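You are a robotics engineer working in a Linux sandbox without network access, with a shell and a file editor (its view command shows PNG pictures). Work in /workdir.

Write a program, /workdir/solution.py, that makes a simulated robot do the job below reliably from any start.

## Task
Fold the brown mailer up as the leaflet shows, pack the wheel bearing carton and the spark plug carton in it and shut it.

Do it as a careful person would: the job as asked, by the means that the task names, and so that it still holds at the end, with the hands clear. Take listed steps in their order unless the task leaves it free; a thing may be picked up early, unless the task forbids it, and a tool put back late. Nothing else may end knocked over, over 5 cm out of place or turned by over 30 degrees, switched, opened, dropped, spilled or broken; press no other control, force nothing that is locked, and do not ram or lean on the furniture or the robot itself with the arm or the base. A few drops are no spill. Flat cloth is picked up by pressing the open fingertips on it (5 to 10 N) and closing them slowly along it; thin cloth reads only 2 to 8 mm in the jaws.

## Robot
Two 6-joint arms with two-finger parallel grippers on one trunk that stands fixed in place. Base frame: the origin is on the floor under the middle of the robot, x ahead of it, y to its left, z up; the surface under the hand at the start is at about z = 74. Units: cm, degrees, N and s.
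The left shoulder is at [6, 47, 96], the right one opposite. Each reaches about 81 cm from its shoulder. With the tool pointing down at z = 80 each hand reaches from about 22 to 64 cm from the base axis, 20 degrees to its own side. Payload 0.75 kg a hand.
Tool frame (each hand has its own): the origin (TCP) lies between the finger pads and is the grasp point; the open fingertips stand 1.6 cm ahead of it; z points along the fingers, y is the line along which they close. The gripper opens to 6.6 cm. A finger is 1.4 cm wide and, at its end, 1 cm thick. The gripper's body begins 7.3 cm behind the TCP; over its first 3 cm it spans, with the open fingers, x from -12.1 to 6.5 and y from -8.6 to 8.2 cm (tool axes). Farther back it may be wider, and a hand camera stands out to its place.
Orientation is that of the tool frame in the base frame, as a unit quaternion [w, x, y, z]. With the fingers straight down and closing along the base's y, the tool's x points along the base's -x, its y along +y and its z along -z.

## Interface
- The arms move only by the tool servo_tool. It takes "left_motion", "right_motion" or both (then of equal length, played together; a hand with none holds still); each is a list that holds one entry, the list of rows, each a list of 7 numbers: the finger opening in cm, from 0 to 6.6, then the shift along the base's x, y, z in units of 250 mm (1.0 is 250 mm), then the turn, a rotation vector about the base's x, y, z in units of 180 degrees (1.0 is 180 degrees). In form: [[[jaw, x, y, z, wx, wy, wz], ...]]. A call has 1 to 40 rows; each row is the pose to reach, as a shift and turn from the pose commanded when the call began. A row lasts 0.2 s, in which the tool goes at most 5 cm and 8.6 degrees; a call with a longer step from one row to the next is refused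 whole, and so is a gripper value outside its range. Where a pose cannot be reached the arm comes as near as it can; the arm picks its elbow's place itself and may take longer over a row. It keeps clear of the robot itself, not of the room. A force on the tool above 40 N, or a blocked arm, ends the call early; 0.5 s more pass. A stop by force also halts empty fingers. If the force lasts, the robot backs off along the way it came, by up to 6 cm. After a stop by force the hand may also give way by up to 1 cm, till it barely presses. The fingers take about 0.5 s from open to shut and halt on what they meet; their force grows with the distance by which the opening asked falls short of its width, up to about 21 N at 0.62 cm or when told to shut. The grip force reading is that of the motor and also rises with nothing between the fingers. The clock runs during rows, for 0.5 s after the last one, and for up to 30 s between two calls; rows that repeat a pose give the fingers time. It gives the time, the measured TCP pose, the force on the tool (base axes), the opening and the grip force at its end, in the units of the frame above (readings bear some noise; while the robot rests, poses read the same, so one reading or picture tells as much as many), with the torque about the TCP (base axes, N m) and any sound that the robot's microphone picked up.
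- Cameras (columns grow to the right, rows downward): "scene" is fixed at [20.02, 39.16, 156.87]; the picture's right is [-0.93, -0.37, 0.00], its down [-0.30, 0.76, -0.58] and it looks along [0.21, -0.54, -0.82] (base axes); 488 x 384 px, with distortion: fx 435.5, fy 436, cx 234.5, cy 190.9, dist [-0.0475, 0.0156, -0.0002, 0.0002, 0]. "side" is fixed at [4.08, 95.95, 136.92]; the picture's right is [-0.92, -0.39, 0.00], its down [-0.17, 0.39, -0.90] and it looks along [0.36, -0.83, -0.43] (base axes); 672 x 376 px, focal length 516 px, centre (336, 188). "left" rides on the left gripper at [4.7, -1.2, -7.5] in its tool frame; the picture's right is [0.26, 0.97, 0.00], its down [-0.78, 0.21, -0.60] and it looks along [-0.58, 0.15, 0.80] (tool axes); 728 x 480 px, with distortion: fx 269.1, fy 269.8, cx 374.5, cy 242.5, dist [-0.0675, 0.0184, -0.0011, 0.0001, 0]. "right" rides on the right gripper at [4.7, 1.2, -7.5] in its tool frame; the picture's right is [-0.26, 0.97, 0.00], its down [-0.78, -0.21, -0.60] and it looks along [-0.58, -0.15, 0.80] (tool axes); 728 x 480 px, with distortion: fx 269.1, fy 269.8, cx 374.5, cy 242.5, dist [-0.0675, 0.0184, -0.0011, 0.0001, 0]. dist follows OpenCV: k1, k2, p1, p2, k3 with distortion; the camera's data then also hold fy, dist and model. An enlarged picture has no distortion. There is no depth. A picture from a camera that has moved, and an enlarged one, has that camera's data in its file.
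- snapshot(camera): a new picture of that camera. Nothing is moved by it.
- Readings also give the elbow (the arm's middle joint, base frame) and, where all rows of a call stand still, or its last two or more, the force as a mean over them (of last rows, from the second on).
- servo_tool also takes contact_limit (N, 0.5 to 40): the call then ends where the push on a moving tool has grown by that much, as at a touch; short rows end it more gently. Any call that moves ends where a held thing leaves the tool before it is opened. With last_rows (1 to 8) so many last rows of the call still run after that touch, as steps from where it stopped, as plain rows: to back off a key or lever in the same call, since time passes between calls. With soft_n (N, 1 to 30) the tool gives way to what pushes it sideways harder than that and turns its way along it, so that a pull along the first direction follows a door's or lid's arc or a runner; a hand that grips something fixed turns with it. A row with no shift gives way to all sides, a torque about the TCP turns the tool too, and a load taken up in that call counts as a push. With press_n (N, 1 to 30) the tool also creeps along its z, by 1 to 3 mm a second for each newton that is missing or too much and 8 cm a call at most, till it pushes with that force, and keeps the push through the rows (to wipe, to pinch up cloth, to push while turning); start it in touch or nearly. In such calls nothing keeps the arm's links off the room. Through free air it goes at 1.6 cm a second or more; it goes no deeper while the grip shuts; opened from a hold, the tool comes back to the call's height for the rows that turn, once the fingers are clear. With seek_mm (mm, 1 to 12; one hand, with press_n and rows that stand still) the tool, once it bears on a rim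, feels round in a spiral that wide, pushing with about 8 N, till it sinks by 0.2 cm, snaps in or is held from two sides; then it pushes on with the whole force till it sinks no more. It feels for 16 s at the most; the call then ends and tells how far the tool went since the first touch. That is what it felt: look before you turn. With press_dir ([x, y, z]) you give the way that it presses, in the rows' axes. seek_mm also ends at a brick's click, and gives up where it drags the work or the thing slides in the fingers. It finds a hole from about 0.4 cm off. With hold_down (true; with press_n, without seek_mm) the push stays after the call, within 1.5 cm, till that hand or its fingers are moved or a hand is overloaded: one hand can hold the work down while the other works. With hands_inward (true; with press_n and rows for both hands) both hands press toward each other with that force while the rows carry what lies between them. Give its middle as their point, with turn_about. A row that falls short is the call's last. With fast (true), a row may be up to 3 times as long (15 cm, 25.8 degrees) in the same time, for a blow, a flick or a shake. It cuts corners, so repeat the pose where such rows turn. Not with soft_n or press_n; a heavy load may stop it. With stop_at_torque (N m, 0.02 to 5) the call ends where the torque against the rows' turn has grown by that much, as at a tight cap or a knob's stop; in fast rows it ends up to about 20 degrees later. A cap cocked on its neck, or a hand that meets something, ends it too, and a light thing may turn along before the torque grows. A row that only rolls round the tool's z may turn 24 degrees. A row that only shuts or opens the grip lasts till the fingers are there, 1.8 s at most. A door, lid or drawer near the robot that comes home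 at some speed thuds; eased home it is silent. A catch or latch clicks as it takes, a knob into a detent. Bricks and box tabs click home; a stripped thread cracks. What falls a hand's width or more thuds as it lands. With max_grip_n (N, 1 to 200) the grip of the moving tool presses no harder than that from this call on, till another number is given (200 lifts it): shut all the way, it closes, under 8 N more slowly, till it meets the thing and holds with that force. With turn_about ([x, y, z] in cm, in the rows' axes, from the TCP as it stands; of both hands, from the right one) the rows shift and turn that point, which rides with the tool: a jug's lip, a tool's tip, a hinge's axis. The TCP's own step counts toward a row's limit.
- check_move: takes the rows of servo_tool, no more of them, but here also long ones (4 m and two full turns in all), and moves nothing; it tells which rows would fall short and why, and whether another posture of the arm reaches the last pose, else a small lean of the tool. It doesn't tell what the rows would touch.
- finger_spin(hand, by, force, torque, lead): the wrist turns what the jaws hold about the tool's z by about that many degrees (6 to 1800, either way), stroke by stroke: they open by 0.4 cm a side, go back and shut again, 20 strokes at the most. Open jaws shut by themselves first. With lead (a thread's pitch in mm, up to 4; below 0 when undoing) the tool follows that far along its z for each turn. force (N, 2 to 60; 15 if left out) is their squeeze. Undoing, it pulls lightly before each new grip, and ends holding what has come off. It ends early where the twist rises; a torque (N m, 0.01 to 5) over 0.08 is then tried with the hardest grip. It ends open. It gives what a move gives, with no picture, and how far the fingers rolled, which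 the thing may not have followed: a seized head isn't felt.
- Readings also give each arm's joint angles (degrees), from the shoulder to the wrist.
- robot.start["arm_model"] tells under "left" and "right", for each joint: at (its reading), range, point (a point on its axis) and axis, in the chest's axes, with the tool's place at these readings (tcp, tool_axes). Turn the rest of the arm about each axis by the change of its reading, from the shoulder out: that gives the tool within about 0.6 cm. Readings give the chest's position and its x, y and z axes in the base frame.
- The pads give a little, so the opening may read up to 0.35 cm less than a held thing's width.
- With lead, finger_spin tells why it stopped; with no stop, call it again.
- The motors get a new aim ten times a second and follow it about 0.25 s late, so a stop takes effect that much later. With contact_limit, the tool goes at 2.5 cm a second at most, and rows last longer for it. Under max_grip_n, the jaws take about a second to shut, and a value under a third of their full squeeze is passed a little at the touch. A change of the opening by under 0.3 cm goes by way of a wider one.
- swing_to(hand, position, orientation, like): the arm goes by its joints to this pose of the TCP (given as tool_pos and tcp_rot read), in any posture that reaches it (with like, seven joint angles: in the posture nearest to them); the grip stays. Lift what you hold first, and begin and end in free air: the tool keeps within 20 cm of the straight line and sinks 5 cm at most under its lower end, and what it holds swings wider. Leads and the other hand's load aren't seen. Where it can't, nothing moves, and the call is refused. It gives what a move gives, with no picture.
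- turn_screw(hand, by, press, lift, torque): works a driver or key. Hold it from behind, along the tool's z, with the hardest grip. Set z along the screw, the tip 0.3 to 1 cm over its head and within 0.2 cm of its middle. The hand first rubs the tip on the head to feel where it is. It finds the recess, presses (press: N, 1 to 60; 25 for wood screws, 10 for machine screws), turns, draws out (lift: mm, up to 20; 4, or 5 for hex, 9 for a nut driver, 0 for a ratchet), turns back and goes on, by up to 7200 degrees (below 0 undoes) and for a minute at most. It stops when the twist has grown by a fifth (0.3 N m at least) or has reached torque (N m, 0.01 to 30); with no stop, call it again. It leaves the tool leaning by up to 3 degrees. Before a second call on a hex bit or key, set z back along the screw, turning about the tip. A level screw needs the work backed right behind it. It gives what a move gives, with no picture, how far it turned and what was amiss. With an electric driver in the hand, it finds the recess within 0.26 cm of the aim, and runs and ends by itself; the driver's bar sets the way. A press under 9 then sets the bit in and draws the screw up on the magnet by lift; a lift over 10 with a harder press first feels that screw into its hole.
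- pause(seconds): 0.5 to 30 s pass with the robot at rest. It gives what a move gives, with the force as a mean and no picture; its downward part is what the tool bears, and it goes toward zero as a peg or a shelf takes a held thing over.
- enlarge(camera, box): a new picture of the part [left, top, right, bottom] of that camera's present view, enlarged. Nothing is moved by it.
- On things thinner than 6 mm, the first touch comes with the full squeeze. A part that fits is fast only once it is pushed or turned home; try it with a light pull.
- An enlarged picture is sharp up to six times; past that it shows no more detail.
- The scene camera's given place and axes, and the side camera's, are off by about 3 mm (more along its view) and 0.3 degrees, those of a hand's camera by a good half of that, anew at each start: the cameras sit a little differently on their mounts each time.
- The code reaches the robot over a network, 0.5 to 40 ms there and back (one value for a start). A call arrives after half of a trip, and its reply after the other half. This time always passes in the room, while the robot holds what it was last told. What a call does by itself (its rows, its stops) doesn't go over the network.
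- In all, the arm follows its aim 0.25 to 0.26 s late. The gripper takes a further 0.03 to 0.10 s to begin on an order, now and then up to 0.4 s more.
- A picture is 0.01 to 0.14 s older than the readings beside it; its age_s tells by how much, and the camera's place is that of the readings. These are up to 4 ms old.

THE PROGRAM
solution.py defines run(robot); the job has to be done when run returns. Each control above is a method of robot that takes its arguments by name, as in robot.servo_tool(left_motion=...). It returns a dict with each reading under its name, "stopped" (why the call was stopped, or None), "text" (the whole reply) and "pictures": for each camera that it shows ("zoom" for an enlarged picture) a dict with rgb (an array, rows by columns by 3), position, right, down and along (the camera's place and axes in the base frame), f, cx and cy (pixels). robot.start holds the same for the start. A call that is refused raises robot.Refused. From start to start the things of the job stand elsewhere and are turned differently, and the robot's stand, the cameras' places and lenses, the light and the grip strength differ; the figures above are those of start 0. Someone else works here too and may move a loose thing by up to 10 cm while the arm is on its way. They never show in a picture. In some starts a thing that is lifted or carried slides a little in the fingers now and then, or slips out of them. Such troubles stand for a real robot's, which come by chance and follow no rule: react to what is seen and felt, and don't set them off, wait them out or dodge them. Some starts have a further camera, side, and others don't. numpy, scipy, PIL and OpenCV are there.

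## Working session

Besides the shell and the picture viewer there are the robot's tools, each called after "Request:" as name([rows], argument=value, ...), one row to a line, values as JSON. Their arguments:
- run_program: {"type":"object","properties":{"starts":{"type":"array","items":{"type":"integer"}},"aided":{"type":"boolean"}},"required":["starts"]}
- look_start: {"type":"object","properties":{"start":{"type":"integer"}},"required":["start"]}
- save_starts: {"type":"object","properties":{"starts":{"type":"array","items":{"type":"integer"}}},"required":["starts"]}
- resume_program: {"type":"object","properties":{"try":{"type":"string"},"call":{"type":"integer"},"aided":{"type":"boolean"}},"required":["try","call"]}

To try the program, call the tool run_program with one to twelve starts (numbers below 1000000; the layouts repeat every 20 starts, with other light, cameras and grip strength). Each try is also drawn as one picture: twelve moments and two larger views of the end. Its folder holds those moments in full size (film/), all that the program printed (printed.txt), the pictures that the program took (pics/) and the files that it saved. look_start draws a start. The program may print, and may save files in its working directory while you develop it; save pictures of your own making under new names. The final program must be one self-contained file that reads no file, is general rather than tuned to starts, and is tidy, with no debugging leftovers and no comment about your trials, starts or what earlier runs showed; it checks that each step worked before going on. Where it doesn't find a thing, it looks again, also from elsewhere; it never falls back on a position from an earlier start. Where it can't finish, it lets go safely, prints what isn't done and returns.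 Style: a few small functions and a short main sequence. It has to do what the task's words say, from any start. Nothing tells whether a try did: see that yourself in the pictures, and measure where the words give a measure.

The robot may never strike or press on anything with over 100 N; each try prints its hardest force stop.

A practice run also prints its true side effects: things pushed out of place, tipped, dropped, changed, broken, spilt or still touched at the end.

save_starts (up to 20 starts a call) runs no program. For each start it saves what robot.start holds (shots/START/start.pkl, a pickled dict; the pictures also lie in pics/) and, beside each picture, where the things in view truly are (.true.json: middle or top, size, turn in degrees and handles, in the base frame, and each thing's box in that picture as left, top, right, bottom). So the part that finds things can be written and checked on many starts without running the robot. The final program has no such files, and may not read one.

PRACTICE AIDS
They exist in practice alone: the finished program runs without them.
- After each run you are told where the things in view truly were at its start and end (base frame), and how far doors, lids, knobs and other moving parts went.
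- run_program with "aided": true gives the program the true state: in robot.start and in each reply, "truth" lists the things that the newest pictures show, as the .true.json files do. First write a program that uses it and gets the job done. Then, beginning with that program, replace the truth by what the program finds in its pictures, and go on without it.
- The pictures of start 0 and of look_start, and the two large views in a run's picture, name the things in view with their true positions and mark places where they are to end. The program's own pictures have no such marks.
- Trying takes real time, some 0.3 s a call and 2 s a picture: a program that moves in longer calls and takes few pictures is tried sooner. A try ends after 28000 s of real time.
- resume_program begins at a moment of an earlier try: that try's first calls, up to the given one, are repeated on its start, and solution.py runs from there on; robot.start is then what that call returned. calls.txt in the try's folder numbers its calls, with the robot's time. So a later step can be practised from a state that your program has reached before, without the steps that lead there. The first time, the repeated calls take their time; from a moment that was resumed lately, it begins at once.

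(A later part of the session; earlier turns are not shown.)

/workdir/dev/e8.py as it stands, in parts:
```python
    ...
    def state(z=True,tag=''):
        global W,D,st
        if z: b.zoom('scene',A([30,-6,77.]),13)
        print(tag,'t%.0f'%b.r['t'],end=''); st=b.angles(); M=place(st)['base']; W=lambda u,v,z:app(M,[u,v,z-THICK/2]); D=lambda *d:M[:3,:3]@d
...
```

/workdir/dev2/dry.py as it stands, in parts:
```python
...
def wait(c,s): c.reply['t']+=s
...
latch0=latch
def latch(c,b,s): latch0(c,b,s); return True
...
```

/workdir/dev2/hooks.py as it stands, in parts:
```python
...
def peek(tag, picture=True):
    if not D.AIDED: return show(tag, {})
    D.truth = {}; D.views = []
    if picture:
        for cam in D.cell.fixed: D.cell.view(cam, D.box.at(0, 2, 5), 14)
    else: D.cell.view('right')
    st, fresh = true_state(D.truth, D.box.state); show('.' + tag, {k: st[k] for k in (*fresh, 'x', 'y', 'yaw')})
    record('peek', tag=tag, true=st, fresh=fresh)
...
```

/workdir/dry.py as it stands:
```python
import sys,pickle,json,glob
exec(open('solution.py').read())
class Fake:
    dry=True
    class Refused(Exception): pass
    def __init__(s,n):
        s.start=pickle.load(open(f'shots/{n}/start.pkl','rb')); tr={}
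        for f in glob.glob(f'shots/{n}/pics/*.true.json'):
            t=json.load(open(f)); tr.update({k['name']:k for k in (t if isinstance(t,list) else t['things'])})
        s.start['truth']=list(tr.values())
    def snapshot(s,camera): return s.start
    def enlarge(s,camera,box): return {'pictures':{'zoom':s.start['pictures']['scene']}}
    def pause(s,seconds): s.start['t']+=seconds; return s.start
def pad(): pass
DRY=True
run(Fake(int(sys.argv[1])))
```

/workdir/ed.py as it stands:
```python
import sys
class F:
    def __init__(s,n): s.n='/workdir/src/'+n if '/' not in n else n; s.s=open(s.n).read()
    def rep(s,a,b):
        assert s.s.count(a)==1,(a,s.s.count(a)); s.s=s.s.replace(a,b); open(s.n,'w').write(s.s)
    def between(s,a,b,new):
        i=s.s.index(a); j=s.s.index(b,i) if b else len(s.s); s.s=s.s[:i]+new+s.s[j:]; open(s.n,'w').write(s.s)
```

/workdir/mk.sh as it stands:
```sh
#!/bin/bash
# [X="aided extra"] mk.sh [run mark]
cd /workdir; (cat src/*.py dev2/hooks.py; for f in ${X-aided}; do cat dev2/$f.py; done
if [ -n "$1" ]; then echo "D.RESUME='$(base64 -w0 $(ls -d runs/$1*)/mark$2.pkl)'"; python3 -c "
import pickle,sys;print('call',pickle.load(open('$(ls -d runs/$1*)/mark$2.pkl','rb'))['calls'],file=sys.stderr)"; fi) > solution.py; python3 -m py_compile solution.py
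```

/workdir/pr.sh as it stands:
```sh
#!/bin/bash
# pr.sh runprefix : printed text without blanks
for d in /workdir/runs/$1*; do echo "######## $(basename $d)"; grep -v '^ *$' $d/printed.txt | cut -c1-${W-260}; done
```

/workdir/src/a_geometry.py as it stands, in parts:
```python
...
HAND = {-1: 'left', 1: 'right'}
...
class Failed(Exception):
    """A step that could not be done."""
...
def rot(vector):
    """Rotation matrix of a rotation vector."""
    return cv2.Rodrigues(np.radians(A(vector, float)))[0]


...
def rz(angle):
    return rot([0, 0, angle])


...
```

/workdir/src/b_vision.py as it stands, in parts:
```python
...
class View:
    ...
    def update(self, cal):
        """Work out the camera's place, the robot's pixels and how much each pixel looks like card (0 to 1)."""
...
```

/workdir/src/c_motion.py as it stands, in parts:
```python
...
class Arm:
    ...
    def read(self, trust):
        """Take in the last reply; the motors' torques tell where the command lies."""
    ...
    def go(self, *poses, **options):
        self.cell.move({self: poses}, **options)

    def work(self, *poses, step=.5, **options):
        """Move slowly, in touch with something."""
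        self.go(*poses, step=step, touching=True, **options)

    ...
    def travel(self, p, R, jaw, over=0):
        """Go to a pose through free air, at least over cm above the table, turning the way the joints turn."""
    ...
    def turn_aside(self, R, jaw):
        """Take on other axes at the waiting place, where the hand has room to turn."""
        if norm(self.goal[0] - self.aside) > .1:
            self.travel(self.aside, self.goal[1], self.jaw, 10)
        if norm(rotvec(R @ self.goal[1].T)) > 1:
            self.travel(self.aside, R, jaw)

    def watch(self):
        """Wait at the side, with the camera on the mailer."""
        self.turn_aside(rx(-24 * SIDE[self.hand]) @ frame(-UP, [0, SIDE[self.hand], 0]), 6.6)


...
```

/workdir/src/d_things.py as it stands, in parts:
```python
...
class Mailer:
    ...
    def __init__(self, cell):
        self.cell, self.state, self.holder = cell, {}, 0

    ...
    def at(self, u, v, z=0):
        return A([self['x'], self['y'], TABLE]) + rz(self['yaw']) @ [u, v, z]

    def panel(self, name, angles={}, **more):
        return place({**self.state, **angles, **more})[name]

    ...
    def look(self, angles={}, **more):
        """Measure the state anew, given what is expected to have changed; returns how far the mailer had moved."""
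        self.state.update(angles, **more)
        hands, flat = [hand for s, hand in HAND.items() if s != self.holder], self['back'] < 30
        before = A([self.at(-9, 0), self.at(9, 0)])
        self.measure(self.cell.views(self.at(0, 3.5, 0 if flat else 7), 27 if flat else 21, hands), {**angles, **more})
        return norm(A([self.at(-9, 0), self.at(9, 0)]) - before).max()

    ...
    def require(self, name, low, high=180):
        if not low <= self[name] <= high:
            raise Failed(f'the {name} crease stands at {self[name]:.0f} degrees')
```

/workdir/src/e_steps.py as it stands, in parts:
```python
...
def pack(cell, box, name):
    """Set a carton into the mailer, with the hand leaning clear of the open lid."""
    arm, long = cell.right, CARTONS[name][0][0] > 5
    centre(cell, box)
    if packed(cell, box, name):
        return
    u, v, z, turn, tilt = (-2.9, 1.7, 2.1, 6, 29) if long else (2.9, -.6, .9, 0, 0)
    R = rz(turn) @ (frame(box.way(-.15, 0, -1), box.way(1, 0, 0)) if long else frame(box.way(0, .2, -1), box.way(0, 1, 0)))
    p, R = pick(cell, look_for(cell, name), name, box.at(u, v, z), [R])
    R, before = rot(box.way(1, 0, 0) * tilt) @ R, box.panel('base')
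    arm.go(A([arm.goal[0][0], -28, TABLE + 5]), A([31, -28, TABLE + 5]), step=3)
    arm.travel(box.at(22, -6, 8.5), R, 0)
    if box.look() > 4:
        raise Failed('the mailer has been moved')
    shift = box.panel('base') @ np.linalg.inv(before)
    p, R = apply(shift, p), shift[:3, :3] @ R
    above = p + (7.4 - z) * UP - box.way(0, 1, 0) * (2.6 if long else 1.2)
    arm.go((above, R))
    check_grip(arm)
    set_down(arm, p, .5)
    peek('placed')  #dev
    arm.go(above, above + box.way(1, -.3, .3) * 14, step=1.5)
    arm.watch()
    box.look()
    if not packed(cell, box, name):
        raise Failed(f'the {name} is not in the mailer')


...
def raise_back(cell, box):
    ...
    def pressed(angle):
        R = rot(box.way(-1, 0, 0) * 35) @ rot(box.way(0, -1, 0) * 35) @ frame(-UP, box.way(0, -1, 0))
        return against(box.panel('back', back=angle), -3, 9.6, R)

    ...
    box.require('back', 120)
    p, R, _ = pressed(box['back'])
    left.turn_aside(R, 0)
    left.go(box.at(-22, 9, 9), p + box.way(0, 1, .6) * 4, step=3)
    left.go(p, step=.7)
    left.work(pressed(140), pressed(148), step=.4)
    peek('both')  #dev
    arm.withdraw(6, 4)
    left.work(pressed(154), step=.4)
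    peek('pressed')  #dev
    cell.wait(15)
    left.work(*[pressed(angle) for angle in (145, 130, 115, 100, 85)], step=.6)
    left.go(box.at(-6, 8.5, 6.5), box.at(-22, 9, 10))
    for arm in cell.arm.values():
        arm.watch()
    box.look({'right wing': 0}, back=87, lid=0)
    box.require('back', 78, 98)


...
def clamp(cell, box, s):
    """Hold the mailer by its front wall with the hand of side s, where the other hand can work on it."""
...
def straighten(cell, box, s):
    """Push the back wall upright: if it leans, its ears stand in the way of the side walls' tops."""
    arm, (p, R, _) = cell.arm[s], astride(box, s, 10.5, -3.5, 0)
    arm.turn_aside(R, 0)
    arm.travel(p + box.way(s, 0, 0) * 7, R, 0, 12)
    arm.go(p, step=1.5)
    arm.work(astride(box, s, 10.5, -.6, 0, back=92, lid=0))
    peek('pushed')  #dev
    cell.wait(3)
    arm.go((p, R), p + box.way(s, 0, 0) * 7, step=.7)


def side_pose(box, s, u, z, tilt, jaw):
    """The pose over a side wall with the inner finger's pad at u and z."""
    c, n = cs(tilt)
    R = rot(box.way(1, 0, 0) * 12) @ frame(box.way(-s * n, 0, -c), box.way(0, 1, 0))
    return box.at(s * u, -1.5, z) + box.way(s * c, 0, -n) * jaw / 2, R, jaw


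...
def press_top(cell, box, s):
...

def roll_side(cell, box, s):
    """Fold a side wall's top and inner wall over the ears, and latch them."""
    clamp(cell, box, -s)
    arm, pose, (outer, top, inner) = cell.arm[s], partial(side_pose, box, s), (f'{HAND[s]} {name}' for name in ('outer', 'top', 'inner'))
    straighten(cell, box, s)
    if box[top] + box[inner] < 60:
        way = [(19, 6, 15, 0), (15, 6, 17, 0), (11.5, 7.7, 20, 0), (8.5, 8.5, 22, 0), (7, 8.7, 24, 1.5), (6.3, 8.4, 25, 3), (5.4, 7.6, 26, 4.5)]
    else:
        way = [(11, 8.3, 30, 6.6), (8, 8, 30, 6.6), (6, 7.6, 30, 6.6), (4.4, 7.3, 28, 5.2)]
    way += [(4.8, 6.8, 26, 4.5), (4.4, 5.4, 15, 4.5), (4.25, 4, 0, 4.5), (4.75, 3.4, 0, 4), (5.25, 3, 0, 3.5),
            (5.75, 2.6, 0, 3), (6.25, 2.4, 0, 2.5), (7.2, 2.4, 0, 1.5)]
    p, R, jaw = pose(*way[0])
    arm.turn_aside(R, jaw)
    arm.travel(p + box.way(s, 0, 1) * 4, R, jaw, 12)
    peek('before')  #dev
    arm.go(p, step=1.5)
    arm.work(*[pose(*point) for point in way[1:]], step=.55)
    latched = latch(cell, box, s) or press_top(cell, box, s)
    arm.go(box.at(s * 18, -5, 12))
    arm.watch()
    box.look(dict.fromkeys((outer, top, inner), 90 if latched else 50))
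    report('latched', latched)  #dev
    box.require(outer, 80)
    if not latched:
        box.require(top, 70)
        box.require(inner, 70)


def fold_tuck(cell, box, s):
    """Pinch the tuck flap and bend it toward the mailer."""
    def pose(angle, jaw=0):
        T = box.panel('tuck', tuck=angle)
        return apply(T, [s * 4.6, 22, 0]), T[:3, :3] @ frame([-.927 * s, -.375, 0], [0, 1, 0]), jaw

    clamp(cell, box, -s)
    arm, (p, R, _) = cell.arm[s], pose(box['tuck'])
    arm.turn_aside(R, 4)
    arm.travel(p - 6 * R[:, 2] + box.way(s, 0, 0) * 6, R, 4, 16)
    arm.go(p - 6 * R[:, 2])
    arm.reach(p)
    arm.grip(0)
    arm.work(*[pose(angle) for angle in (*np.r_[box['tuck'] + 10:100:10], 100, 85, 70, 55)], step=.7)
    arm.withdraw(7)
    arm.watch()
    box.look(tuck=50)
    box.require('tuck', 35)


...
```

```bash
cd /workdir; for d in runs/050_*; do echo "## $(basename $d)"; grep -v '^ *$' $d/printed.txt | awk '/^===== (4|5) /{p=1} /^===== 6 /{p=0} p&&/\.top|\.both|\.pressed/{print} /^===== 1[13] /{q=1} /^===== 1[24] /{q=0} q&&/\.down|click|\.before/{print}' | sed -E 's/ +/ /g; s/ t[0-9]+//; s/ r0[^]]*\]/]/; s/\[l0[^ ]* r/[r/; s/ [xy]=[-0-9.]*//g; s/TEXT \[.heard: click.*/CLICK/' | head -12 | cut -c1-70 | tr '\n' '|'; echo; done | cut -c1-520; cat dev2/dry.py | head -50; cat dev2/x_hook.py dev2/stop.py dev2/aided.py
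```

```text
## 050_start21
 .top [l0.4/12N/j0.0] front=141 Rfe=-5 yaw=-95 | .both [l0.9/11N/j0.0] back=139 lid=0 | .pressed [l0.7/11N/j0.0] Rwin=0 back=144 Lbe=-5 | .before [l0.3/7N/j0.0] back=79 | .down 12 [l1.3/19N/j0.7] Linn=99 Ltop=82 Lout=90 | .down 20 [l0.0/2N/j0.6] | .before [l1.8/12N/j6.6] back=86 Lfe=89 | .down 12 [l0.0/10N/j0.0] | .before [l1.8/11N/j6.6] Lfe=89 Lwin=1 | .down 12 [l0.0/7N/j0.0] yaw=-93 | .before [l1.7/11N/j6.6] Lfe=89 | .down 12 [l0.0/5N/j0.0] yaw=-92 |
## 050_start23
 .top [l0.1/13N/j0.0] front=141 yaw=-92 | .both [l0.9/14N/j0.0] back=139 lid=1 | .pressed [l0.7/8N/j0.0] back=144 Lbe=-5 Rwin=0 | .before [l0.2/5N/j0.0] | CLICK| .down 12 [l1.1/21N/j0.6] Lout=90 back=88 Linn=90 Ltop=91 | .before [l0.7/9N/j0.2] Rwin=10 | CLICK| .down 12 [r1.1/18N/j0.7] Rout=90 Rwin=56 Rtop=89 Rinn=92 |
## 050_start24
 .top [l0.3/12N/j0.0] Rfe=-4 front=141 yaw=265 | .both [l0.8/18N/j0.0] lid=0 back=140 | .pressed [l0.7/9N/j0.0] Rwin=1 Lbe=-5 back=144 Ltop=1 | .before [l0.3/6N/j0.0] | CLICK| .down 12 [l1.6/26N/j0.7] Lout=90 Linn=84 back=88 Ltop=96 | .before [l0.8/9N/j0.2] Rwin=11 lid=1 | .down 12 [r2.4/24N/j1.2] Rfe=95 Rwin=60 Rtop=82 Rinn=88 Rout=91 | CLICK| .down 20 [r2.7/32N/j0.7] Rfe=89 Rtop=90 |
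## 050_start25
 .top [l0.4/12N/j0.0] Rfe=-5 front=141 yaw=-90 | .both [l0.6/9N/j0.0] lid=-2 back=142 | .pressed [l0.6/10N/j0.0] Lbe=-7 Rwin=0 | .before [l0.1/5N/j0.0] back=79 | .down 12 [l1.2/20N/j0.6] Ltop=82 Lout=90 Linn=99 | .down 20 [l2.0/40N/j0.6] yaw=-91 | .before [l1.7/12N/j6.6] | CLICK| .down 12 [l0.0/4N/j0.0] Ltop=87 Linn=92 | .before [l1.2/7N/j6.6] Lwin=-0 | .down 12 [l0.0/9N/j0.0] | .before [l1.6/11N/j6.6] Lwin=1 |
## 050_start27
 .top [l0.5/12N/j0.0] front=140 yaw=-91 | .both [l0.6/13N/j0.0] lid=-3 back=142 | .pressed [l0.6/10N/j0.0] Rwin=1 Lbe=-10 back=146 | .before [l0.2/6N/j0.0] | CLICK| .down 12 [l1.0/20N/j0.7] Lout=90 back=87 Ltop=90 Linn=91 | .before [l0.7/10N/j0.2] Rwin=11 | CLICK| .down 12 [r1.1/17N/j0.6] Rwin=60 Rout=90 Rtop=89 Rinn=92 |
## 050_start29
 .top [l0.4/11N/j0.0] Rfe=-4 front=141 yaw=-92 | .both [l0.6/10N/j0.0] lid=-2 back=142 | .pressed [l0.6/10N/j0.0] Lbe=-9 back=146 Rwin=0 | .before [l0.1/6N/j0.0] | CLICK| .down 12 [l1.9/28N/j0.7] Ltop=95 Lout=90 Linn=86 | .before [l0.8/11N/j0.1] Rwin=10 | .down 12 [r2.4/25N/j1.2] Rtop=83 Rinn=87 Rout=90 Rwin=60 yaw=-89 | CLICK| .down 20 [r2.1/36N/j0.6] Rtop=90 |
## 050_start32
 .top [l0.1/12N/j0.0] front=140 yaw=-95 | .both [l0.7/19N/j0.0] lid=-1 back=140 | .pressed [l0.6/9N/j0.0] Rwin=1 Lbe=-5 | .before [l0.1/6N/j0.0] back=87 | CLICK| .down 12 [l1.4/18N/j0.7] Ltop=91 Lout=90 Linn=89 | .before [l0.8/11N/j0.2] Rwin=10 | CLICK| .down 12 [r1.3/18N/j0.7] Rbe=89 Rout=90 Rtop=89 Rinn=91 yaw=-89 |
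## 050_start33
 .top [l0.4/12N/j0.0] front=141 yaw=-93 | .both [l0.9/19N/j0.0] back=140 lid=-0 | .pressed [l0.7/10N/j0.0] Rwin=0 Lbe=-5 | .before [l0.2/5N/j0.0] lid=0 | CLICK| .down 12 [l1.6/20N/j0.7] Linn=87 back=88 Lout=90 Ltop=94 | .before [l0.8/11N/j0.2] Rwin=9 | CLICK| .down 12 [r1.0/16N/j0.7] back=82 Rout=90 Rtop=89 Rinn=91 |
## 050_start34
 .top [r1.0/19N/j0.1] front=141 Rout=4 Rfe=-5 yaw=-93 | .both [l0.7/18N/j0.0] back=142 lid=-3 | .pressed [l0.6/10N/j0.0] back=146 Lbe=-8 Rwin=0 | .before [l0.2/6N/j0.0] | .down 12 [l2.2/28N/j1.1] Ltop=81 Lout=90 Linn=89 | CLICK| .down 20 [l1.9/36N/j0.6] Ltop=90 | .before [l0.8/11N/j0.1] Rwin=10 | CLICK| .down 12 [r1.3/18N/j0.7] Rinn=92 Rwin=56 Rtop=88 Rout=90 |
## 050_start35
 .top [l0.3/12N/j0.0] Rfe=-4 front=141 yaw=-95 | .both [l0.7/17N/j0.0] lid=1 back=138 Rwin=-9 yaw=-87 | .pressed [l0.4/9N/j0.0] back=142 Rwin=1 | .before [l0.2/6N/j0.0] back=83 | CLICK| .down 12 [l1.4/20N/j0.7] Lout=90 Linn=92 Ltop=89 | .before [l0.7/12N/j0.1] Rwin=11 | CLICK| .down 12 [l0.7/12N/j0.1] back=81 Rinn=92 Rtop=88 Rout=90 |
## 050_start36
 .top [l0.3/11N/j0.0] front=141 | .both [l0.6/12N/j0.0] back=142 lid=-3 yaw=-84 | .pressed [l0.6/10N/j0.0] Rwin=1 Lbe=-8 | .before [l0.2/6N/j0.0] | CLICK| .down 12 [l1.3/21N/j0.7] Linn=91 Lout=90 Ltop=89 | .before [l0.8/13N/j0.2] Rwin=10 lid=1 | CLICK| .down 12 [r1.8/25N/j0.7] Rwin=59 Rtop=88 Rinn=92 Rout=90 |
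## 050_start37
 .top [l0.3/12N/j0.0] front=141 Rout=4 Rfe=-5 yaw=-93 | .both [l0.6/8N/j0.0] Rout=-2 back=142 lid=-2 | .pressed [l0.6/10N/j0.0] Lbe=-8 Rwin=1 | .before [l0.2/6N/j0.0] back=80 | .down 12 [l1.7/26N/j0.7] Lout=90 Lwin=-0 Ltop=85 Linn=96 | .down 20 [l0.0/4N/j0.6] | .before [l0.3/6N/j6.6] Lfe=89 | CLICK| .down 12 [l1.9/22N/j0.7] Ltop=88 Linn=92 | .before [l0.4/5N/j6.6] Lwin=1 lid=1 | .down 12 [l1.6/21N/j0.7] Lfe=90 | .down 20 [l0.0/4N/j0.6] |
import sys,glob,json
exec(open('/workdir/solution.py').read())
def shot(n):
    st=pickle.load(open(f'/workdir/shots/{n}/start.pkl','rb')); tr={}
    for f in glob.glob(f'/workdir/shots/{n}/pics/*.true.json'): tr.update({k['name']:k for k in json.load(open(f))['things']})
    return st,tr
GRID=np.stack(np.meshgrid(*[np.linspace(0,1,4)]*3),-1).reshape(-1,3)
def hand_points(p,R,jaw,which=slice(None)):
    B=hand_boxes(jaw)[which]; return (B[:,None,:,0]+GRID*(B[:,None,:,1]-B[:,None,:,0])).reshape(-1,3)@R.T+p
def hand_dist(P,p,R,jaw,which=slice(None)):
    B=hand_boxes(jaw)[which]; Q=(P-p)@R; d=np.maximum(B[None,:,:,0]-Q[:,None],Q[:,None]-B[None,:,:,1])
    return (norm(np.maximum(d,0))+np.minimum(d.max(2),0)).min(0)
G=np.stack(np.meshgrid(np.arange(-21,21,1.),np.arange(-11,25,1.)),-1).reshape(-1,2)
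FP=[(i,(*g,0)) for i,k in enumerate(PANELS) for g in G if cv2.pointPolygonTest(A(PANELS[k][3],'f'),tuple(map(float,g)),False)>0]
PP=np.r_[EDGE_PANEL,[f[0] for f in FP]]; PT=np.r_[EDGE,[f[1] for f in FP]]; NAMES=list(PANELS)
def move(cell,paths,step=2,turn=6.5,touching=False,**o):
    length=max(map(len,paths.values())); plans=dict(zip(paths,subdivide([a.complete(p,length) for a,p in paths.items()],step,turn)))
    n=len(next(iter(plans.values()))); bad={}
    def low(k,v):
        if v<bad.get(k,(1,))[0]: bad[k]=(v,i+1)
    room=in_room(D.box.state,PT,PP) if D.box.state else None
    for i in range(n):
        P={a:plans[a][i] if a in plans else (*a.goal,a.jaw) for a in cell.arm.values()}; L,R=P.values()
        low('hands',min(hand_dist(hand_points(*L),*R).min(),hand_dist(hand_points(*R),*L).min()))
        for a in plans:
            h=a.hand[0]; Q=hand_points(*P[a],[0,1,2,3,4,8,12]); low(h+'table',Q[:,2].min()-TABLE); low(h+'plat',np.maximum(Q[:,0]-18,Q[:,2]-83.5).min())
            Q=hand_points(*P[a]); low(h+'shirt',np.maximum(23-Q[:,1],Q[:,2]-80).min())
            q=inverse(a.hand,*P[a][:2]); Dd=norm(stretch(a.hand,*P[a][:2]))
            low(h+'D',(60.2-Dd)*2+.5); low(h+'J6lo',q[4]/12); low(h+'J6hi',(126-q[4])/3); low(h+'J7',(175-abs(q[5]))/4); low(h+'J5',(175-abs(q[3]))/10); low(h+'J2',(70-q[1])/2)
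            if room is not None:
                d=hand_dist(room,*P[a],slice(5)) if 0 else None
                for nm,w,m in (('',slice(5),.5),('f:',slice(5,13),.9)):
                    if nm and (touching or step<1.6) and 'pack' not in D.step: continue
                    B=hand_boxes(P[a][2])[w]; Q=(room-P[a][0])@P[a][1]; d=np.maximum(B[None,:,:,0]-Q[:,None],Q[:,None]-B[None,:,:,1]); d=(norm(np.maximum(d,0))+np.minimum(d.max(2),0)).min(1)
                    low(h+' '+nm+short(NAMES[PP[d.argmin()]]),d.min()+m)
    if bad:
        import inspect; fr=[f for f in inspect.stack() if f.function not in('move','go','work','travel','reach','grip','<module>','<listcomp>','g','run')]
        print('   !!','<'.join(f'{f.function}:{f.lineno}' for f in fr[:2]),' '.join('%s %.1f@%d/%d'%(k,v,i,n) for k,(v,i) in bad.items()))
    for a,pl in plans.items(): a.goal=pl[-1][:2]; a.jaw=pl[-1][2]; a.opening=max(a.jaw,0); a.joints=inverse(a.hand,*a.goal)
    cell.reply['t']+=n*.2+.5
Cell.move=move
def wait(c,s): c.reply['t']+=s
Cell.wait=wait; Cell.view=lambda *a,**k:None; peek=lambda *a:None; report=lambda *a:None; check_grip=lambda *a:None
st,tr=shot(int(sys.argv[1]))
def measure(b,*a): D.pics+=1
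Mailer.measure=measure
find_blank=lambda v:(true_state(tr,dict(dict.fromkeys(CREASES,0.),yaw=0))[0],1); calibrate=lambda v,s,c:(s,1)
CAR={n:Carton(A([*tr[n]['centre'][:2],TABLE]),tr[n]['yaw'],CARTONS[n][0]) for n in CARTONS}
find_carton=lambda v,size,tint,*a:[c for c in CAR.values() if c.size==size][0]; spot_carton=lambda *a:find_carton(*a).middle; ear_stands_out=lambda *a:False
_pick=pick
def quick_cartons(cell, box):
    cell.view('scene')
    return {n: Carton(A([*D.allt[n]['centre'][:2], TABLE]), D.allt[n]['yaw'], s) for n, s in CARTONS.items()}
def quick_measure(self):
    D.truth = {}; self.cell.view('scene'); self.cell.view('right'); self.state = true_state(D.truth, self.state)[0]; show('look', self.state)
find_cartons = quick_cartons; Mailer.measure = quick_measure
def experiment(cell, box):
    import random
    arm = cell.right; rnd = random.Random(int(box['x'] * 1000))
    hold(cell.left, box, -7, 15.5, 1.1, natural('left', box.at(-7, 15.5), 24)); box.look()
    combos = [(v, lean) for v in (('P', .4), ('P', .65), ('P', .9), ('A', 4, 2), ('A', 4, 4), ('A', 7, 2), ('B', .7, 2), ('B', .7, 4)) for lean in (0, 6)]
    for v, lean in rnd.sample(combos, 16) + rnd.sample(combos, 16):
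        try:
            axes = rot(box.way(1, 0, 0) * lean) @ frame(-UP, box.way(0, -1, 0))
            edge = partial(scoop, box.at(7.77, 15.8, .012 * lean), box.way(1, 0, 0), axes)
            p, R, _ = edge(0, 5.65, 3, 6.6)
            arm.go((p + 2 * UP, R, 6.6), max_grip_n=200); arm.touch(p, .15)
            if v[0] == 'A': arm.work(*[(None, None, 0)] * 8, max_grip_n=v[1])
            else: arm.work(*[edge(-2.2, 5.05 - v[1], 3, 5)] * 2)
            g0, o0 = cell.reply['right_finger_force'], arm.opening
            p = arm.goal[0]
            if v[0] == 'P': arm.work(p + .3 * UP, p + .5 * UP, p + .75 * UP, p + 1.0 * UP, *[p + 1.0 * UP] * 4)
            else:
                arm.work(*[(None, None, 0)] * 4, max_grip_n=v[2])
                g0, o0 = cell.reply['right_finger_force'], arm.opening
                arm.work(p + .3 * UP, p + .5 * UP, p + .75 * UP, p + 1.0 * UP, *[p + 1.0 * UP] * 4)
            D.truth = {}; cell.view('right'); t = D.truth.get('brown mailer right lid wing', {}); box.state = true_state(D.truth, box.state)[0]
            print('TRIAL', ''.join(map(str, v)), lean, t.get('now'), t.get('centre', [0] * 3)[2], 'g%.1f %.1f o%.1f %.1f z%.2f F%.0f x%.1f y%.1f' % (g0, cell.reply['right_finger_force'], o0, arm.opening, arm.pose()[0][2] - TABLE, norm(cell.reply['right_force']), box['x'], box['y']))
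            box.state['right wing'] = 0
        except Failed as e: print('TRIAL', ''.join(map(str, v)), lean, 'failed', str(e)[:90])
    arm.go((arm.goal[0] + 3 * UP, None, 6.6), max_grip_n=200)
STEPS = STEPS[:4] + [(experiment,)]
D.STOP=2
```

```bash
cd /workdir; cat > /tmp/e1.py <<'EOF'
exec(open('/workdir/ed.py').read())
f=F('e_steps.py')
f.between('def roll_side(', 'def fold_tuck(', '''def side_way(box, s):
    """The side_pose points that lead to the pinch, for a wall that is closed, half rolled or still straight."""
    outer, top, inner = (box[f'{HAND[s]} {name}'] for name in ('outer', 'top', 'inner'))
    if outer > 75 and top + inner > 60:
        way = [(4.25, 9, 0, 5.5), (4.25, 4.5, 0, 5.5)]
    elif top + inner > 60:
        way = [(11, 7.2, 20, 6.6), (8, 7, 23, 6.6), (6.3, 6.9, 26, 6.6), (4.8, 6.8, 26, 4.5), (4.4, 5.4, 15, 4.5)]
    else:
        way = [(19, 6, 15, 0), (15, 6, 17, 0), (11.5, 7.7, 20, 0), (8.5, 8.5, 22, 0), (7, 8.7, 24, 1.5),
               (6.3, 8.4, 25, 3), (5.4, 7.6, 26, 4.5), (4.8, 6.8, 26, 4.5), (4.4, 5.4, 15, 4.5)]
    return way + [(4.25, 4, 0, 4.5), (4.75, 3.4, 0, 4), (5.25, 3, 0, 3.5), (5.75, 2.6, 0, 3), (6.25, 2.4, 0, 2.5), (7.2, 2.4, 0, 1.5)]


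def roll_side(cell, box, s):
    """Fold a side wall's top and inner wall over the ears, and latch them."""
    arm, names = cell.arm[s], [f'{HAND[s]} {name}' for name in ('outer', 'top', 'inner')]
    clicks = box.clicks_before.setdefault(s, cell.clicks)
    if cell.clicks == clicks or box[names[0]] < 80:
        clamp(cell, box, -s)
        straighten(cell, box, s)
        (p, R, jaw), *way = (side_pose(box, s, *point) for point in side_way(box, s))
        arm.turn_aside(R, jaw)
        peek('aside')  #dev
        arm.travel(p + box.way(s, 0, 1) * 4, R, jaw, 12)
        peek('before')  #dev
        arm.go(p, step=1.5)
        arm.work(*way, step=.55)
        latch(cell, box, s) or press_top(cell, box, s)
        arm.go(box.at(s * 18, -5, 12))
        arm.watch()
    box.look(dict.fromkeys(names, 90))
    box.require(names[0], 80)
    if cell.clicks == clicks:
        raise Failed('the tab has not clicked home')


''')
f.rep('''    cell.wait(3)
    arm.go((p, R), p + box.way(s, 0, 0) * 7, step=.7)
''','''    cell.wait(3)
    arm.go((p, R), step=.4)
    peek('released')  #dev
    arm.go(p + box.way(s, 0, 0) * 7)
''')
f.rep("left.work(pressed(154), step=.4)","left.work(pressed(155), pressed(163), step=.4)")
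f.rep("for angle in (145, 130, 115, 100, 85)]","for angle in (150, 135, 120, 105, 90, 80)]")
f.rep("box.look({'right wing': 0}, back=87, lid=0)\n    box.require('back', 78, 98)","box.look({'right wing': 0}, back=92, lid=0)\n    box.require('back', 83, 102)")
F('d_things.py').rep("self.cell, self.state, self.holder = cell, {}, 0","self.cell, self.state, self.holder, self.clicks_before = cell, {}, 0, {}")
EOF
python3 /tmp/e1.py; sed -n 50,80p dev2/dry.py; ./mk.sh; python3 dev2/dry.py 5 2>&1 | sed -n '/===== 5/,$p' | cut -c1-200
```

```text
_pick=pick
def pick(cell,cartons,name,target,choices):
    p,R=_pick(cell,cartons,name,target,choices); CAR[name]=Carton(target*[1,1,0]+TABLE*UP,np.degrees(np.arctan2(-R[0,1],R[1,1])),CARTONS[name][0]); print('   to',target,R[:,2],p); return p,R
latch0=latch
def latch(c,b,s): latch0(c,b,s); return True
class Fake: start=st
import os; os.chdir('/tmp')
if len(sys.argv)>2: D.STOP=int(sys.argv[2])
_run(Fake); print('looks',D.pics,'t',st['t'])
===== 5 raise_back[] call 0 t203
   !! touch:644<hold:937 lplat 0.9@3/4
   !! raise_back:1107 lplat 1.0@1/15 l f:front 0.4@1/15
   !! withdraw:649<raise_back:1118 r f:Rfe 0.8@1/5
===== 6 fold_ear[1, -1] call 0 t287
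   !! clamp:1162<fold_ear:1184 l Lwin -0.4@4/4
   !! clamp:1163<fold_ear:1184 l Lwin -0.4@1/2
   !! fold_ear:1192 r f:Rfe 0.2@1/8
===== 7 fold_ear[1, 1] call 0 t333
   !! fold_ear:1190 r Rwin 0.8@22/22
===== 8 fold_ear[-1, -1] call 0 t364
   !! fold_ear:1192 l f:Lfe 0.2@1/8 lshirt 0.7@7/8
===== 9 fold_ear[-1, 1] call 0 t422
   !! fold_ear:1190 l Lwin 0.8@22/22
   !! fold_ear:1192 lshirt 0.7@7/8
===== 10 raise_side[-1] call 0 t453
   !! raise_side:1209 lshirt 0.4@7/7
   !! raise_side:1210 lshirt -1.1@5/5
   !! raise_side:1211 lshirt -0.6@1/6
   !! raise_side:1212 lshirt -0.1@1/6
===== 11 roll_side[-1] call 0 t486
   !! latch:1254<latch:54 l Linn 0.9@10/10
   !! latch:1259<latch:54 l f:Lout 0.9@1/5
roll_side [-1]: the tab has not clicked home
   !! withdraw:649<let_go:1422 r f:Rfe 0.6@1/5
===== 11 roll_side[-1] call 0 t548
roll_side [-1]: the tab has not clicked home
   !! withdraw:649<let_go:1422 r f:Rfe 0.6@1/5
===== 11 roll_side[-1] call 0 t621
roll_side [-1]: the tab has not clicked home
   !! withdraw:649<let_go:1422 r f:Rfe 0.6@1/5
===== 11 roll_side[-1] call 0 t694
roll_side [-1]: the tab has not clicked home
   !! withdraw:649<let_go:1422 r f:Rfe 0.6@1/5
===== 11 roll_side[-1] call 0 t766
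roll_side [-1]: the tab has not clicked home
   !! withdraw:649<let_go:1422 r f:Rfe 0.6@1/5
Not done: roll_side [-1], raise_side [1], roll_side [1], pack ['wheel bearing carton'], pack ['spark plug carton'], fold_tuck [-1], fold_wing [-1], fold_wing [1], shut []
looks 43 t 838.7000000000016
```

```bash
cd /workdir; cat > /tmp/e2.py <<'EOF'
exec(open('/workdir/ed.py').read())
f=F('/workdir/dev2/dry.py')
f.rep("def latch(c,b,s): latch0(c,b,s); return True","""TRY=[0]
def latch(c,b,s):
    latch0(c,b,s); TRY[0]+=1
    if len(sys.argv)>3 and TRY[0]%3: return False
    c.clicks+=1; return True
_sw=side_way
def side_way(b,s):
    if len(sys.argv)>3 and TRY[0]%3==2: b.state.update({HAND[s]+' '+k:50 for k in ('outer','top','inner')})
    return _sw(b,s)""")
f=F('e_steps.py')
f.rep("u, v, z, turn, tilt = (-2.9, 1.7, 2.1, 6, 29) if long else (2.9, -.6, .9, 0, 0)","u, v, z, turn, tilt = (-2.4, 1.7, 2.1, 4, [29, 0, 0]) if long else (4.2, -.6, 1.1, 0, [0, -18, 0])")
f.rep("R, before = rot(box.way(1, 0, 0) * tilt) @ R, box.panel('base')","R, before = rot(rz(box['yaw']) @ tilt) @ R, box.panel('base')")
EOF
python3 /tmp/e2.py; ./mk.sh; python3 dev2/dry.py 5 99 x 2>&1 | sed -n '/===== 11/,/===== 16/p' | grep -v 'let_go' | cut -c1-200
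```

```text
===== 11 roll_side[-1] call 0 t486
   !! latch:1254<latch:56 l Linn 0.9@10/10
   !! latch:1259<latch:56 l f:Lout 0.9@1/5
roll_side [-1]: the tab has not clicked home
===== 11 roll_side[-1] call 0 t557
roll_side [-1]: the tab has not clicked home
===== 11 roll_side[-1] call 0 t638
   !! latch:1259<latch:56 l f:Linn 0.3@1/5
===== 12 raise_side[1] call 0 t699
   !! withdraw:649<release:1137 r f:Rfe 0.9@1/5
===== 13 roll_side[1] call 0 t759
   !! latch:1254<latch:56 r Rinn 0.9@10/10
   !! latch:1259<latch:56 r f:Rout 0.9@1/5
roll_side [1]: the tab has not clicked home
===== 13 roll_side[1] call 0 t830
roll_side [1]: the tab has not clicked home
===== 13 roll_side[1] call 0 t911
   !! latch:1259<latch:56 r f:Rinn 0.3@1/5
===== 14 pack['wheel bearing carton'] call 0 t973
   !! release:1136<centre:1173 l f:Ltop 0.6@1/2 l f:Lfe 0.8@2/2
   !! withdraw:649<release:1137 l f:Lfe 0.9@1/5
   to [36.9 -3.2 75.1] [ 0.2   0.   -0.98] [36.9  -3.2  75.63]
   !! set_down:873<pack:921 r lid 0.7@10/10
   !! set_down:874<pack:921 r lid 0.7@1/2
   !! pack:923 r lid 0.8@1/15
===== 15 pack['spark plug carton'] call 0 t1018
   to [39.2  3.4 76.1] [-0.01  0.15 -0.99] [39.2   3.4  76.61]
   !! set_down:873<pack:921 r tuck 0.3@8/9 r lid 0.2@9/9
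   !! set_down:874<pack:921 r lid 0.2@1/2
   !! pack:923 r tuck 0.5@1/14
===== 16 fold_tuck[-1] call 0 t1049
```

```bash
cd /workdir; ./mk.sh 050_start25 5
```

```text
call 182
```

Request:
resume_program(try="050_start25", call=182, aided=true)

```text
start 25: the program ran to its end; ended at 582 s after 225 calls; force stops 0; side effects: none; picture: runs/051_start25/film.png
truly, at the start (base frame, cm): brown mailer middle [37.2, 4.8, 74.1], turned -66.0 degrees; wheel bearing carton middle [26.5, -16.6, 74.8], turned -164.0 degrees; brown mailer inside top [37.6, 4.9, 74.2], turned -66.0 degrees; spark plug carton middle [43.1, -26.2, 75.0], turned 171.0 degrees; brown mailer left outer wall middle [32.6, 15.4, 74.1], turned to -0.0 degrees (shut 90.0, open 0.0); brown mailer left front ear middle [26.3, 11.3, 74.1], turned to -0.0 degrees (shut 90.0, open 0.0); brown mailer left wall top middle [31.3, 18.3, 74.1], turned to -0.0 degrees (shut 90.0, open 0.0); brown mailer left back ear middle [39.8, 17.2, 74.1], turned to 0.0 degrees (shut 90.0, open 0.0); brown mailer front wall middle [30.3, 1.8, 74.1], turned to 0.0 degrees (shut 90.0, open 0.0); brown mailer back wall middle [44.1, 7.8, 74.1], turned to -0.0 degrees (shut 90.0, open 0.0); brown mailer left inner wall middle [30.0, 21.1, 74.1], turned to -0.0 degrees (shut 90.0, open 0.0); brown mailer right front ear middle [34.6, -7.6, 74.1], turned to -0.0 degrees (shut 90.0, open 0.0); brown mailer left lid wing middle [47.0, 19.9, 74.1], turned to 0.0 degrees (shut 90.0, open 0.0); brown mailer lid middle [50.9, 10.8, 74.1], turned to -0.0 degrees (shut 90.0, open 0.0); brown mailer right outer wall middle [41.8, -5.8, 74.1], turned to -0.0 degrees (shut 90.0, open 0.0); brown mailer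 right inner wall middle [44.4, -11.6, 74.1], turned to -0.0 degrees (shut 90.0, open 0.0)
truly, at the end (base frame, cm): brown mailer middle [35.1, -0.7, 74.1], turned -85.0 degrees; wheel bearing carton middle [28.2, -26.8, 74.8], turned -179.0 degrees; brown mailer inside top [35.5, -0.6, 74.2], turned -85.0 degrees; spark plug carton middle [46.9, -26.9, 75.0], turned -180.0 degrees; brown mailer right lid wing middle [42.1, -10.0, 84.4], turned to 0.5 degrees (shut 90.0, open 0.0); brown mailer left lid wing middle [40.6, 9.7, 84.4], turned to 0.1 degrees (shut 90.0, open 0.0); brown mailer right inner wall middle [36.5, -18.4, 74.1], turned to 0.1 degrees (shut 90.0, open 0.0); brown mailer tuck flap middle [42.5, 0.0, 91.4], turned to 0.1 degrees (shut 90.0, open 0.0); brown mailer left inner wall middle [33.6, 17.1, 74.1], turned to 0.0 degrees (shut 90.0, open 0.0); brown mailer right wall top middle [36.3, -15.3, 74.1], turned to 0.5 degrees (shut 90.0, open 0.0); brown mailer right back ear middle [41.4, -10.4, 76.8], turned to -14.2 degrees (shut 90.0, open 0.0); brown mailer left back ear middle [39.8, 10.0, 76.8], turned to -14.2 degrees (shut 90.0, open 0.0); brown mailer left wall top middle [33.9, 14.0, 74.1], turned to -0.0 degrees (shut 90.0, open 0.0); brown mailer right outer wall middle [36.0, -12.2, 74.1], turned to -0.0 degrees (shut 90.0, open 0.0); brown mailer lid middle [41.4, -0.1, 84.3], turned to -0.3 degrees (shut 90.0, open 0.0); brown mailer left outer wall middle [34.1, 10.9, 74.1], turned to 0.0 degrees (shut 90.0, open 0.0)
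truly, parts that move: brown mailer left outer wall turns from 90 (shut) to 0 (open) degrees: -0 at the start, -0.1 to 0.2 on the way, 0 at the end; brown mailer left front ear turns from 90 (shut) to 0 (open) degrees: -0 at the start, -0 to 0.2 on the way, 0.2 at the end; brown mailer left wall top turns from 90 (shut) to 0 (open) degrees: -0 at the start, -0.4 to -0 on the way, -0 at the end; brown mailer left back ear turns from 90 (shut) to 0 (open) degrees: 0 at the start, -30.1 to 0.2 on the way, -14.2 at the end; brown mailer front wall turns from 90 (shut) to 0 (open) degrees: 0 at the start, 0 to 1.4 on the way, 1.1 at the end; brown mailer back wall turns from 90 (shut) to 0 (open) degrees: -0 at the start, -0.1 to 153.6 on the way, 80.7 at the end; brown mailer left inner wall turns from 90 (shut) to 0 (open) degrees: -0 at the start, -0 to 0.5 on the way, 0 at the end; brown mailer right front ear turns from 90 (shut) to 0 (open) degrees: -0 at the start, -0 to 0.8 on the way, 0.8 at the end
aring carton'], pack ['spark plug carton'], fold_tuck [-1], fold_wing [-1], fold_wing [1], shut []
```

```bash
cd /workdir; W=170 ./pr.sh 051 | head -50; head -c 600 runs/051_start25/calls.txt; wc -l runs/05[01]_start25/calls.txt; W=150 ./pr.sh 050_start25 | sed -n '/===== 3/,/===== 5/p'
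```

```text
######## 051_start25
===== 5 raise_back[] call 182 t265
  look a97 t265 [] x=37.0 y=-1.0 yaw=-86 
  look a88 t268 [l0.2/13N/j0.0 r0.3/16N/j0.0]  
  look a93 t277 [l0.2/8N/j0.0 r0.3/8N/j0.0] x=36.0 y=-0.4 yaw=-88 
  # heights 0.03 0.02
  look a91 t280 [l0.8/16N/j0.0 r0.3/7N/j0.0]  
  look a90 t285 [l1.3/17N/j0.0 r0.3/6N/j0.0]  
  look a92 t300 [l1.3/13N/j0.0 r0.3/7N/j6.6] x=36.3 y=-0.8 
  look a93 t314 [l1.3/13N/j0.0 r0.2/8N/j6.6] Rwin=37 
  look a95 t322 [l0.3/7N/j0.0 r0.2/5N/j6.6]  
  look a93 t360 [r0.4/7N/j0.1] back=133 lid=8 Rwin=-10 x=35.2 
  .both t372 [l0.6/10N/j0.0 r0.4/4N/j0.1] back=142 lid=-2 yaw=-86 
  .pressed t375 [l1.1/12N/j0.0 r0.2/12N/j4.0] Rwin=0 back=148 Lbe=-12 
  look a87 t411 [] back=91 Lbe=0 !Rbe=-14 !Lbe=-14
===== 6 fold_ear[1, -1] call 277 t411
  look a84 t421 [l0.3/4N/j3.0] x=34.9 !Lbe=-14
  TEXT t424 ["left hand out of reach, approached as far as the arm can: row 3 (row 3: the arm would meet the robot's body; short by 0.5 cm and 0.0 degrees)"]
  TEXT t424 ["left hand out of reach, approached as far as the arm can: row 1 (row 1: the arm would meet the robot's body; short by 2.0 cm and 2.0 degrees)"]
  TEXT t425 ["left hand out of reach, approached as far as the arm can: row 1 (row 1: the arm would meet the robot's body; short by 1.9 cm and 2.0 degrees)"]
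  TEXT t426 ["left hand out of reach, approached as far as the arm can: row 1 (row 1: the arm would meet the robot's body; short by 1.9 cm and 1.0 degrees)"]
  TEXT t427 ["left hand out of reach, approached as far as the arm can: row 1 (row 1: the arm would meet the robot's body; short by 1.8 cm and 1.0 degrees)"]
  look a47 t430 [l0.5/8N/j0.0] tuck=-28 Lout=129 Rwin=-20 x=35.8 yaw=-88 e0.8,-0.1,-3 !tuck=0 !Lout=0 !Rwin=0 !back=81 !Lbe=-14
fold_ear [1, -1]: the mailer is not seen well enough
  look a93 t445 [] back=80 tuck=-1 Lout=0 Lbe=-14 Rbe=-13 Rwin=1 x=35.0 yaw=-86 
===== 6 fold_ear[1, -1] call 303 t445
  look a91 t456 [l0.2/4N/j3.0]  
  TEXT t458 ["left hand out of reach, approached as far as the arm can: row 3 (row 3: the arm would meet the robot's body; short by 0.4 cm and 0.0 degrees)"]
  TEXT t459 ["left hand out of reach, approached as far as the arm can: row 1 (row 1: the arm would meet the robot's body; short by 1.8 cm and 1.0 degrees)"]
  TEXT t460 ["left hand out of reach, approached as far as the arm can: row 1 (row 1: the arm would meet the robot's body; short by 1.8 cm and 1.0 degrees)"]
  TEXT t460 ["left hand out of reach, approached as far as the arm can: row 1 (row 1: the arm would meet the robot's body; short by 1.7 cm and 1.0 degrees)"]
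  TEXT t462 ["left hand out of reach, approached as far as the arm can: row 1 (row 1: the arm would meet the robot's body; short by 1.8 cm and 1.0 degrees)"]
  look a90 t465 [l0.5/9N/j0.0]  
fold_ear [1, -1]: the front wall is not in the fingers
  look a93 t480 []  
===== 6 fold_ear[1, -1] call 329 t480
  look a91 t490 [l0.4/4N/j3.0]  
  TEXT t492 ["left hand out of reach, approached as far as the arm can: row 4 (row 4: the arm would meet the robot's body; short by 0.9 cm and 0.0 degrees)"]
  TEXT t493 ["left hand out of reach, approached as far as the arm can: row 1 (row 1: the arm would meet the robot's body; short by 1.7 cm and 1.0 degrees)"]
  TEXT t494 ["left hand out of reach, approached as far as the arm can: row 1 (row 1: the arm would meet the robot's body; short by 1.7 cm and 2.0 degrees)"]
  TEXT t495 ["left hand out of reach, approached as far as the arm can: row 1 (row 1: the arm would meet the robot's body; short by 1.8 cm and 1.0 degrees)"]
  TEXT t495 ["left hand out of reach, approached as far as the arm can: row 1 (row 1: the arm would meet the robot's body; short by 1.8 cm and 1.0 degrees)"]
  look a91 t499 [l0.5/10N/j0.0]  
fold_ear [1, -1]: the front wall is not in the fingers
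  look a93 t513 []  
===== 6 fold_ear[1, -1] call 355 t513
  look a91 t524 [l0.3/4N/j3.0]  
  TEXT t526 ["left hand out of reach, approached as far as the arm can: row 3 (row 3: the arm would meet the robot's body; short by 0.4 cm and 0.0 degrees)"]
  TEXT t527 ["left hand out of reach, approached as far as the arm can: row 1 (row 1: the arm would meet the robot's body; short by 1.8 cm and 2.0 degrees)"]
  TEXT t528 ["left hand out of reach, approached as far as the arm can: row 1 (row 1: the arm would meet the robot's body; short by 2.0 cm and 2.0 degrees)"]
1 1.8 s servo_tool
2 5.8 s servo_tool
3 7.5 s servo_tool
4 11.4 s servo_tool
5 11.4 s snapshot
6 11.5 s snapshot
7 11.6 s snapshot
8 11.7 s snapshot
9 15.9 s servo_tool
10 15.9 s snapshot
11 18.4 s servo_tool
12 18.4 s snapshot
13 21.9 s servo_tool
14 21.9 s snapshot
15 25.4 s servo_tool
16 25.4 s snapshot
17 27.8 s servo_tool
18 27.8 s snapshot
19 30.1 s servo_tool
20 34.7 s servo_tool
21 37.4 s servo_tool
22 37.4 s snapshot
23 39.7 s servo_tool
24 39.7 s snapshot
25 43.2 s servo_tool
26 43.2 s snapshot
27 46.7 s servo_tool
28 46.7 s snapshot
29 49.0 s servo_tool
30 49.0 s snapshot
31 51.7 s   605 runs/050_start25/calls.txt
  407 runs/051_start25/calls.txt
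 1012 total
===== 3 align[0.8] call 77 t111
  look a95 t111 [l0.0/2N/j6.6 r0.1/8N/j4.2] x=37.1 y=4.5 yaw=-67 
  look a88 t115 [l0.1/13N/j0.0 r0.5/15N/j0.0]  
  look a94 t125 [l0.2/7N/j0.0 r0.1/8N/j0.0] x=35.9 y=-0.0 yaw=-87 
  # heights 0.02 0.03
===== 4 raise_front[] call 94 t125
  look a94 t125 [l0.2/7N/j0.0 r0.1/8N/j0.0]  
  look a92 t130 [l0.2/6N/j0.0 r0.1/7N/j0.0]  
  look a90 t136 [l1.3/21N/j0.0 r0.1/7N/j0.0] x=36.3 
  look a92 t151 [l1.3/14N/j0.0 r0.2/8N/j6.6] y=-0.4 
  look a91 t165 [l1.3/13N/j0.0 r0.4/7N/j6.6] Rwin=39 x=36.9 
  look a93 t170 [l0.5/9N/j0.0 r0.4/6N/j6.6] x=36.6 yaw=-85 
  look a95 t203 [l0.1/8N/j0.0] front=10 y=-0.7 
  look a95 t207 [l0.2/6N/j0.0]  
  .pinched t228 [l1.2/11N/j0.0 r0.5/6N/j0.2] front=68 x=37.5 
  .top t234 [l0.4/12N/j0.0 r0.7/22N/j0.1] Rfe=-5 front=141 x=37.1 y=-1.2 yaw=-90 
  look a95 t266 [] front=83 Rfe=-0 yaw=-84 
===== 5 raise_back[] call 182 t266
```

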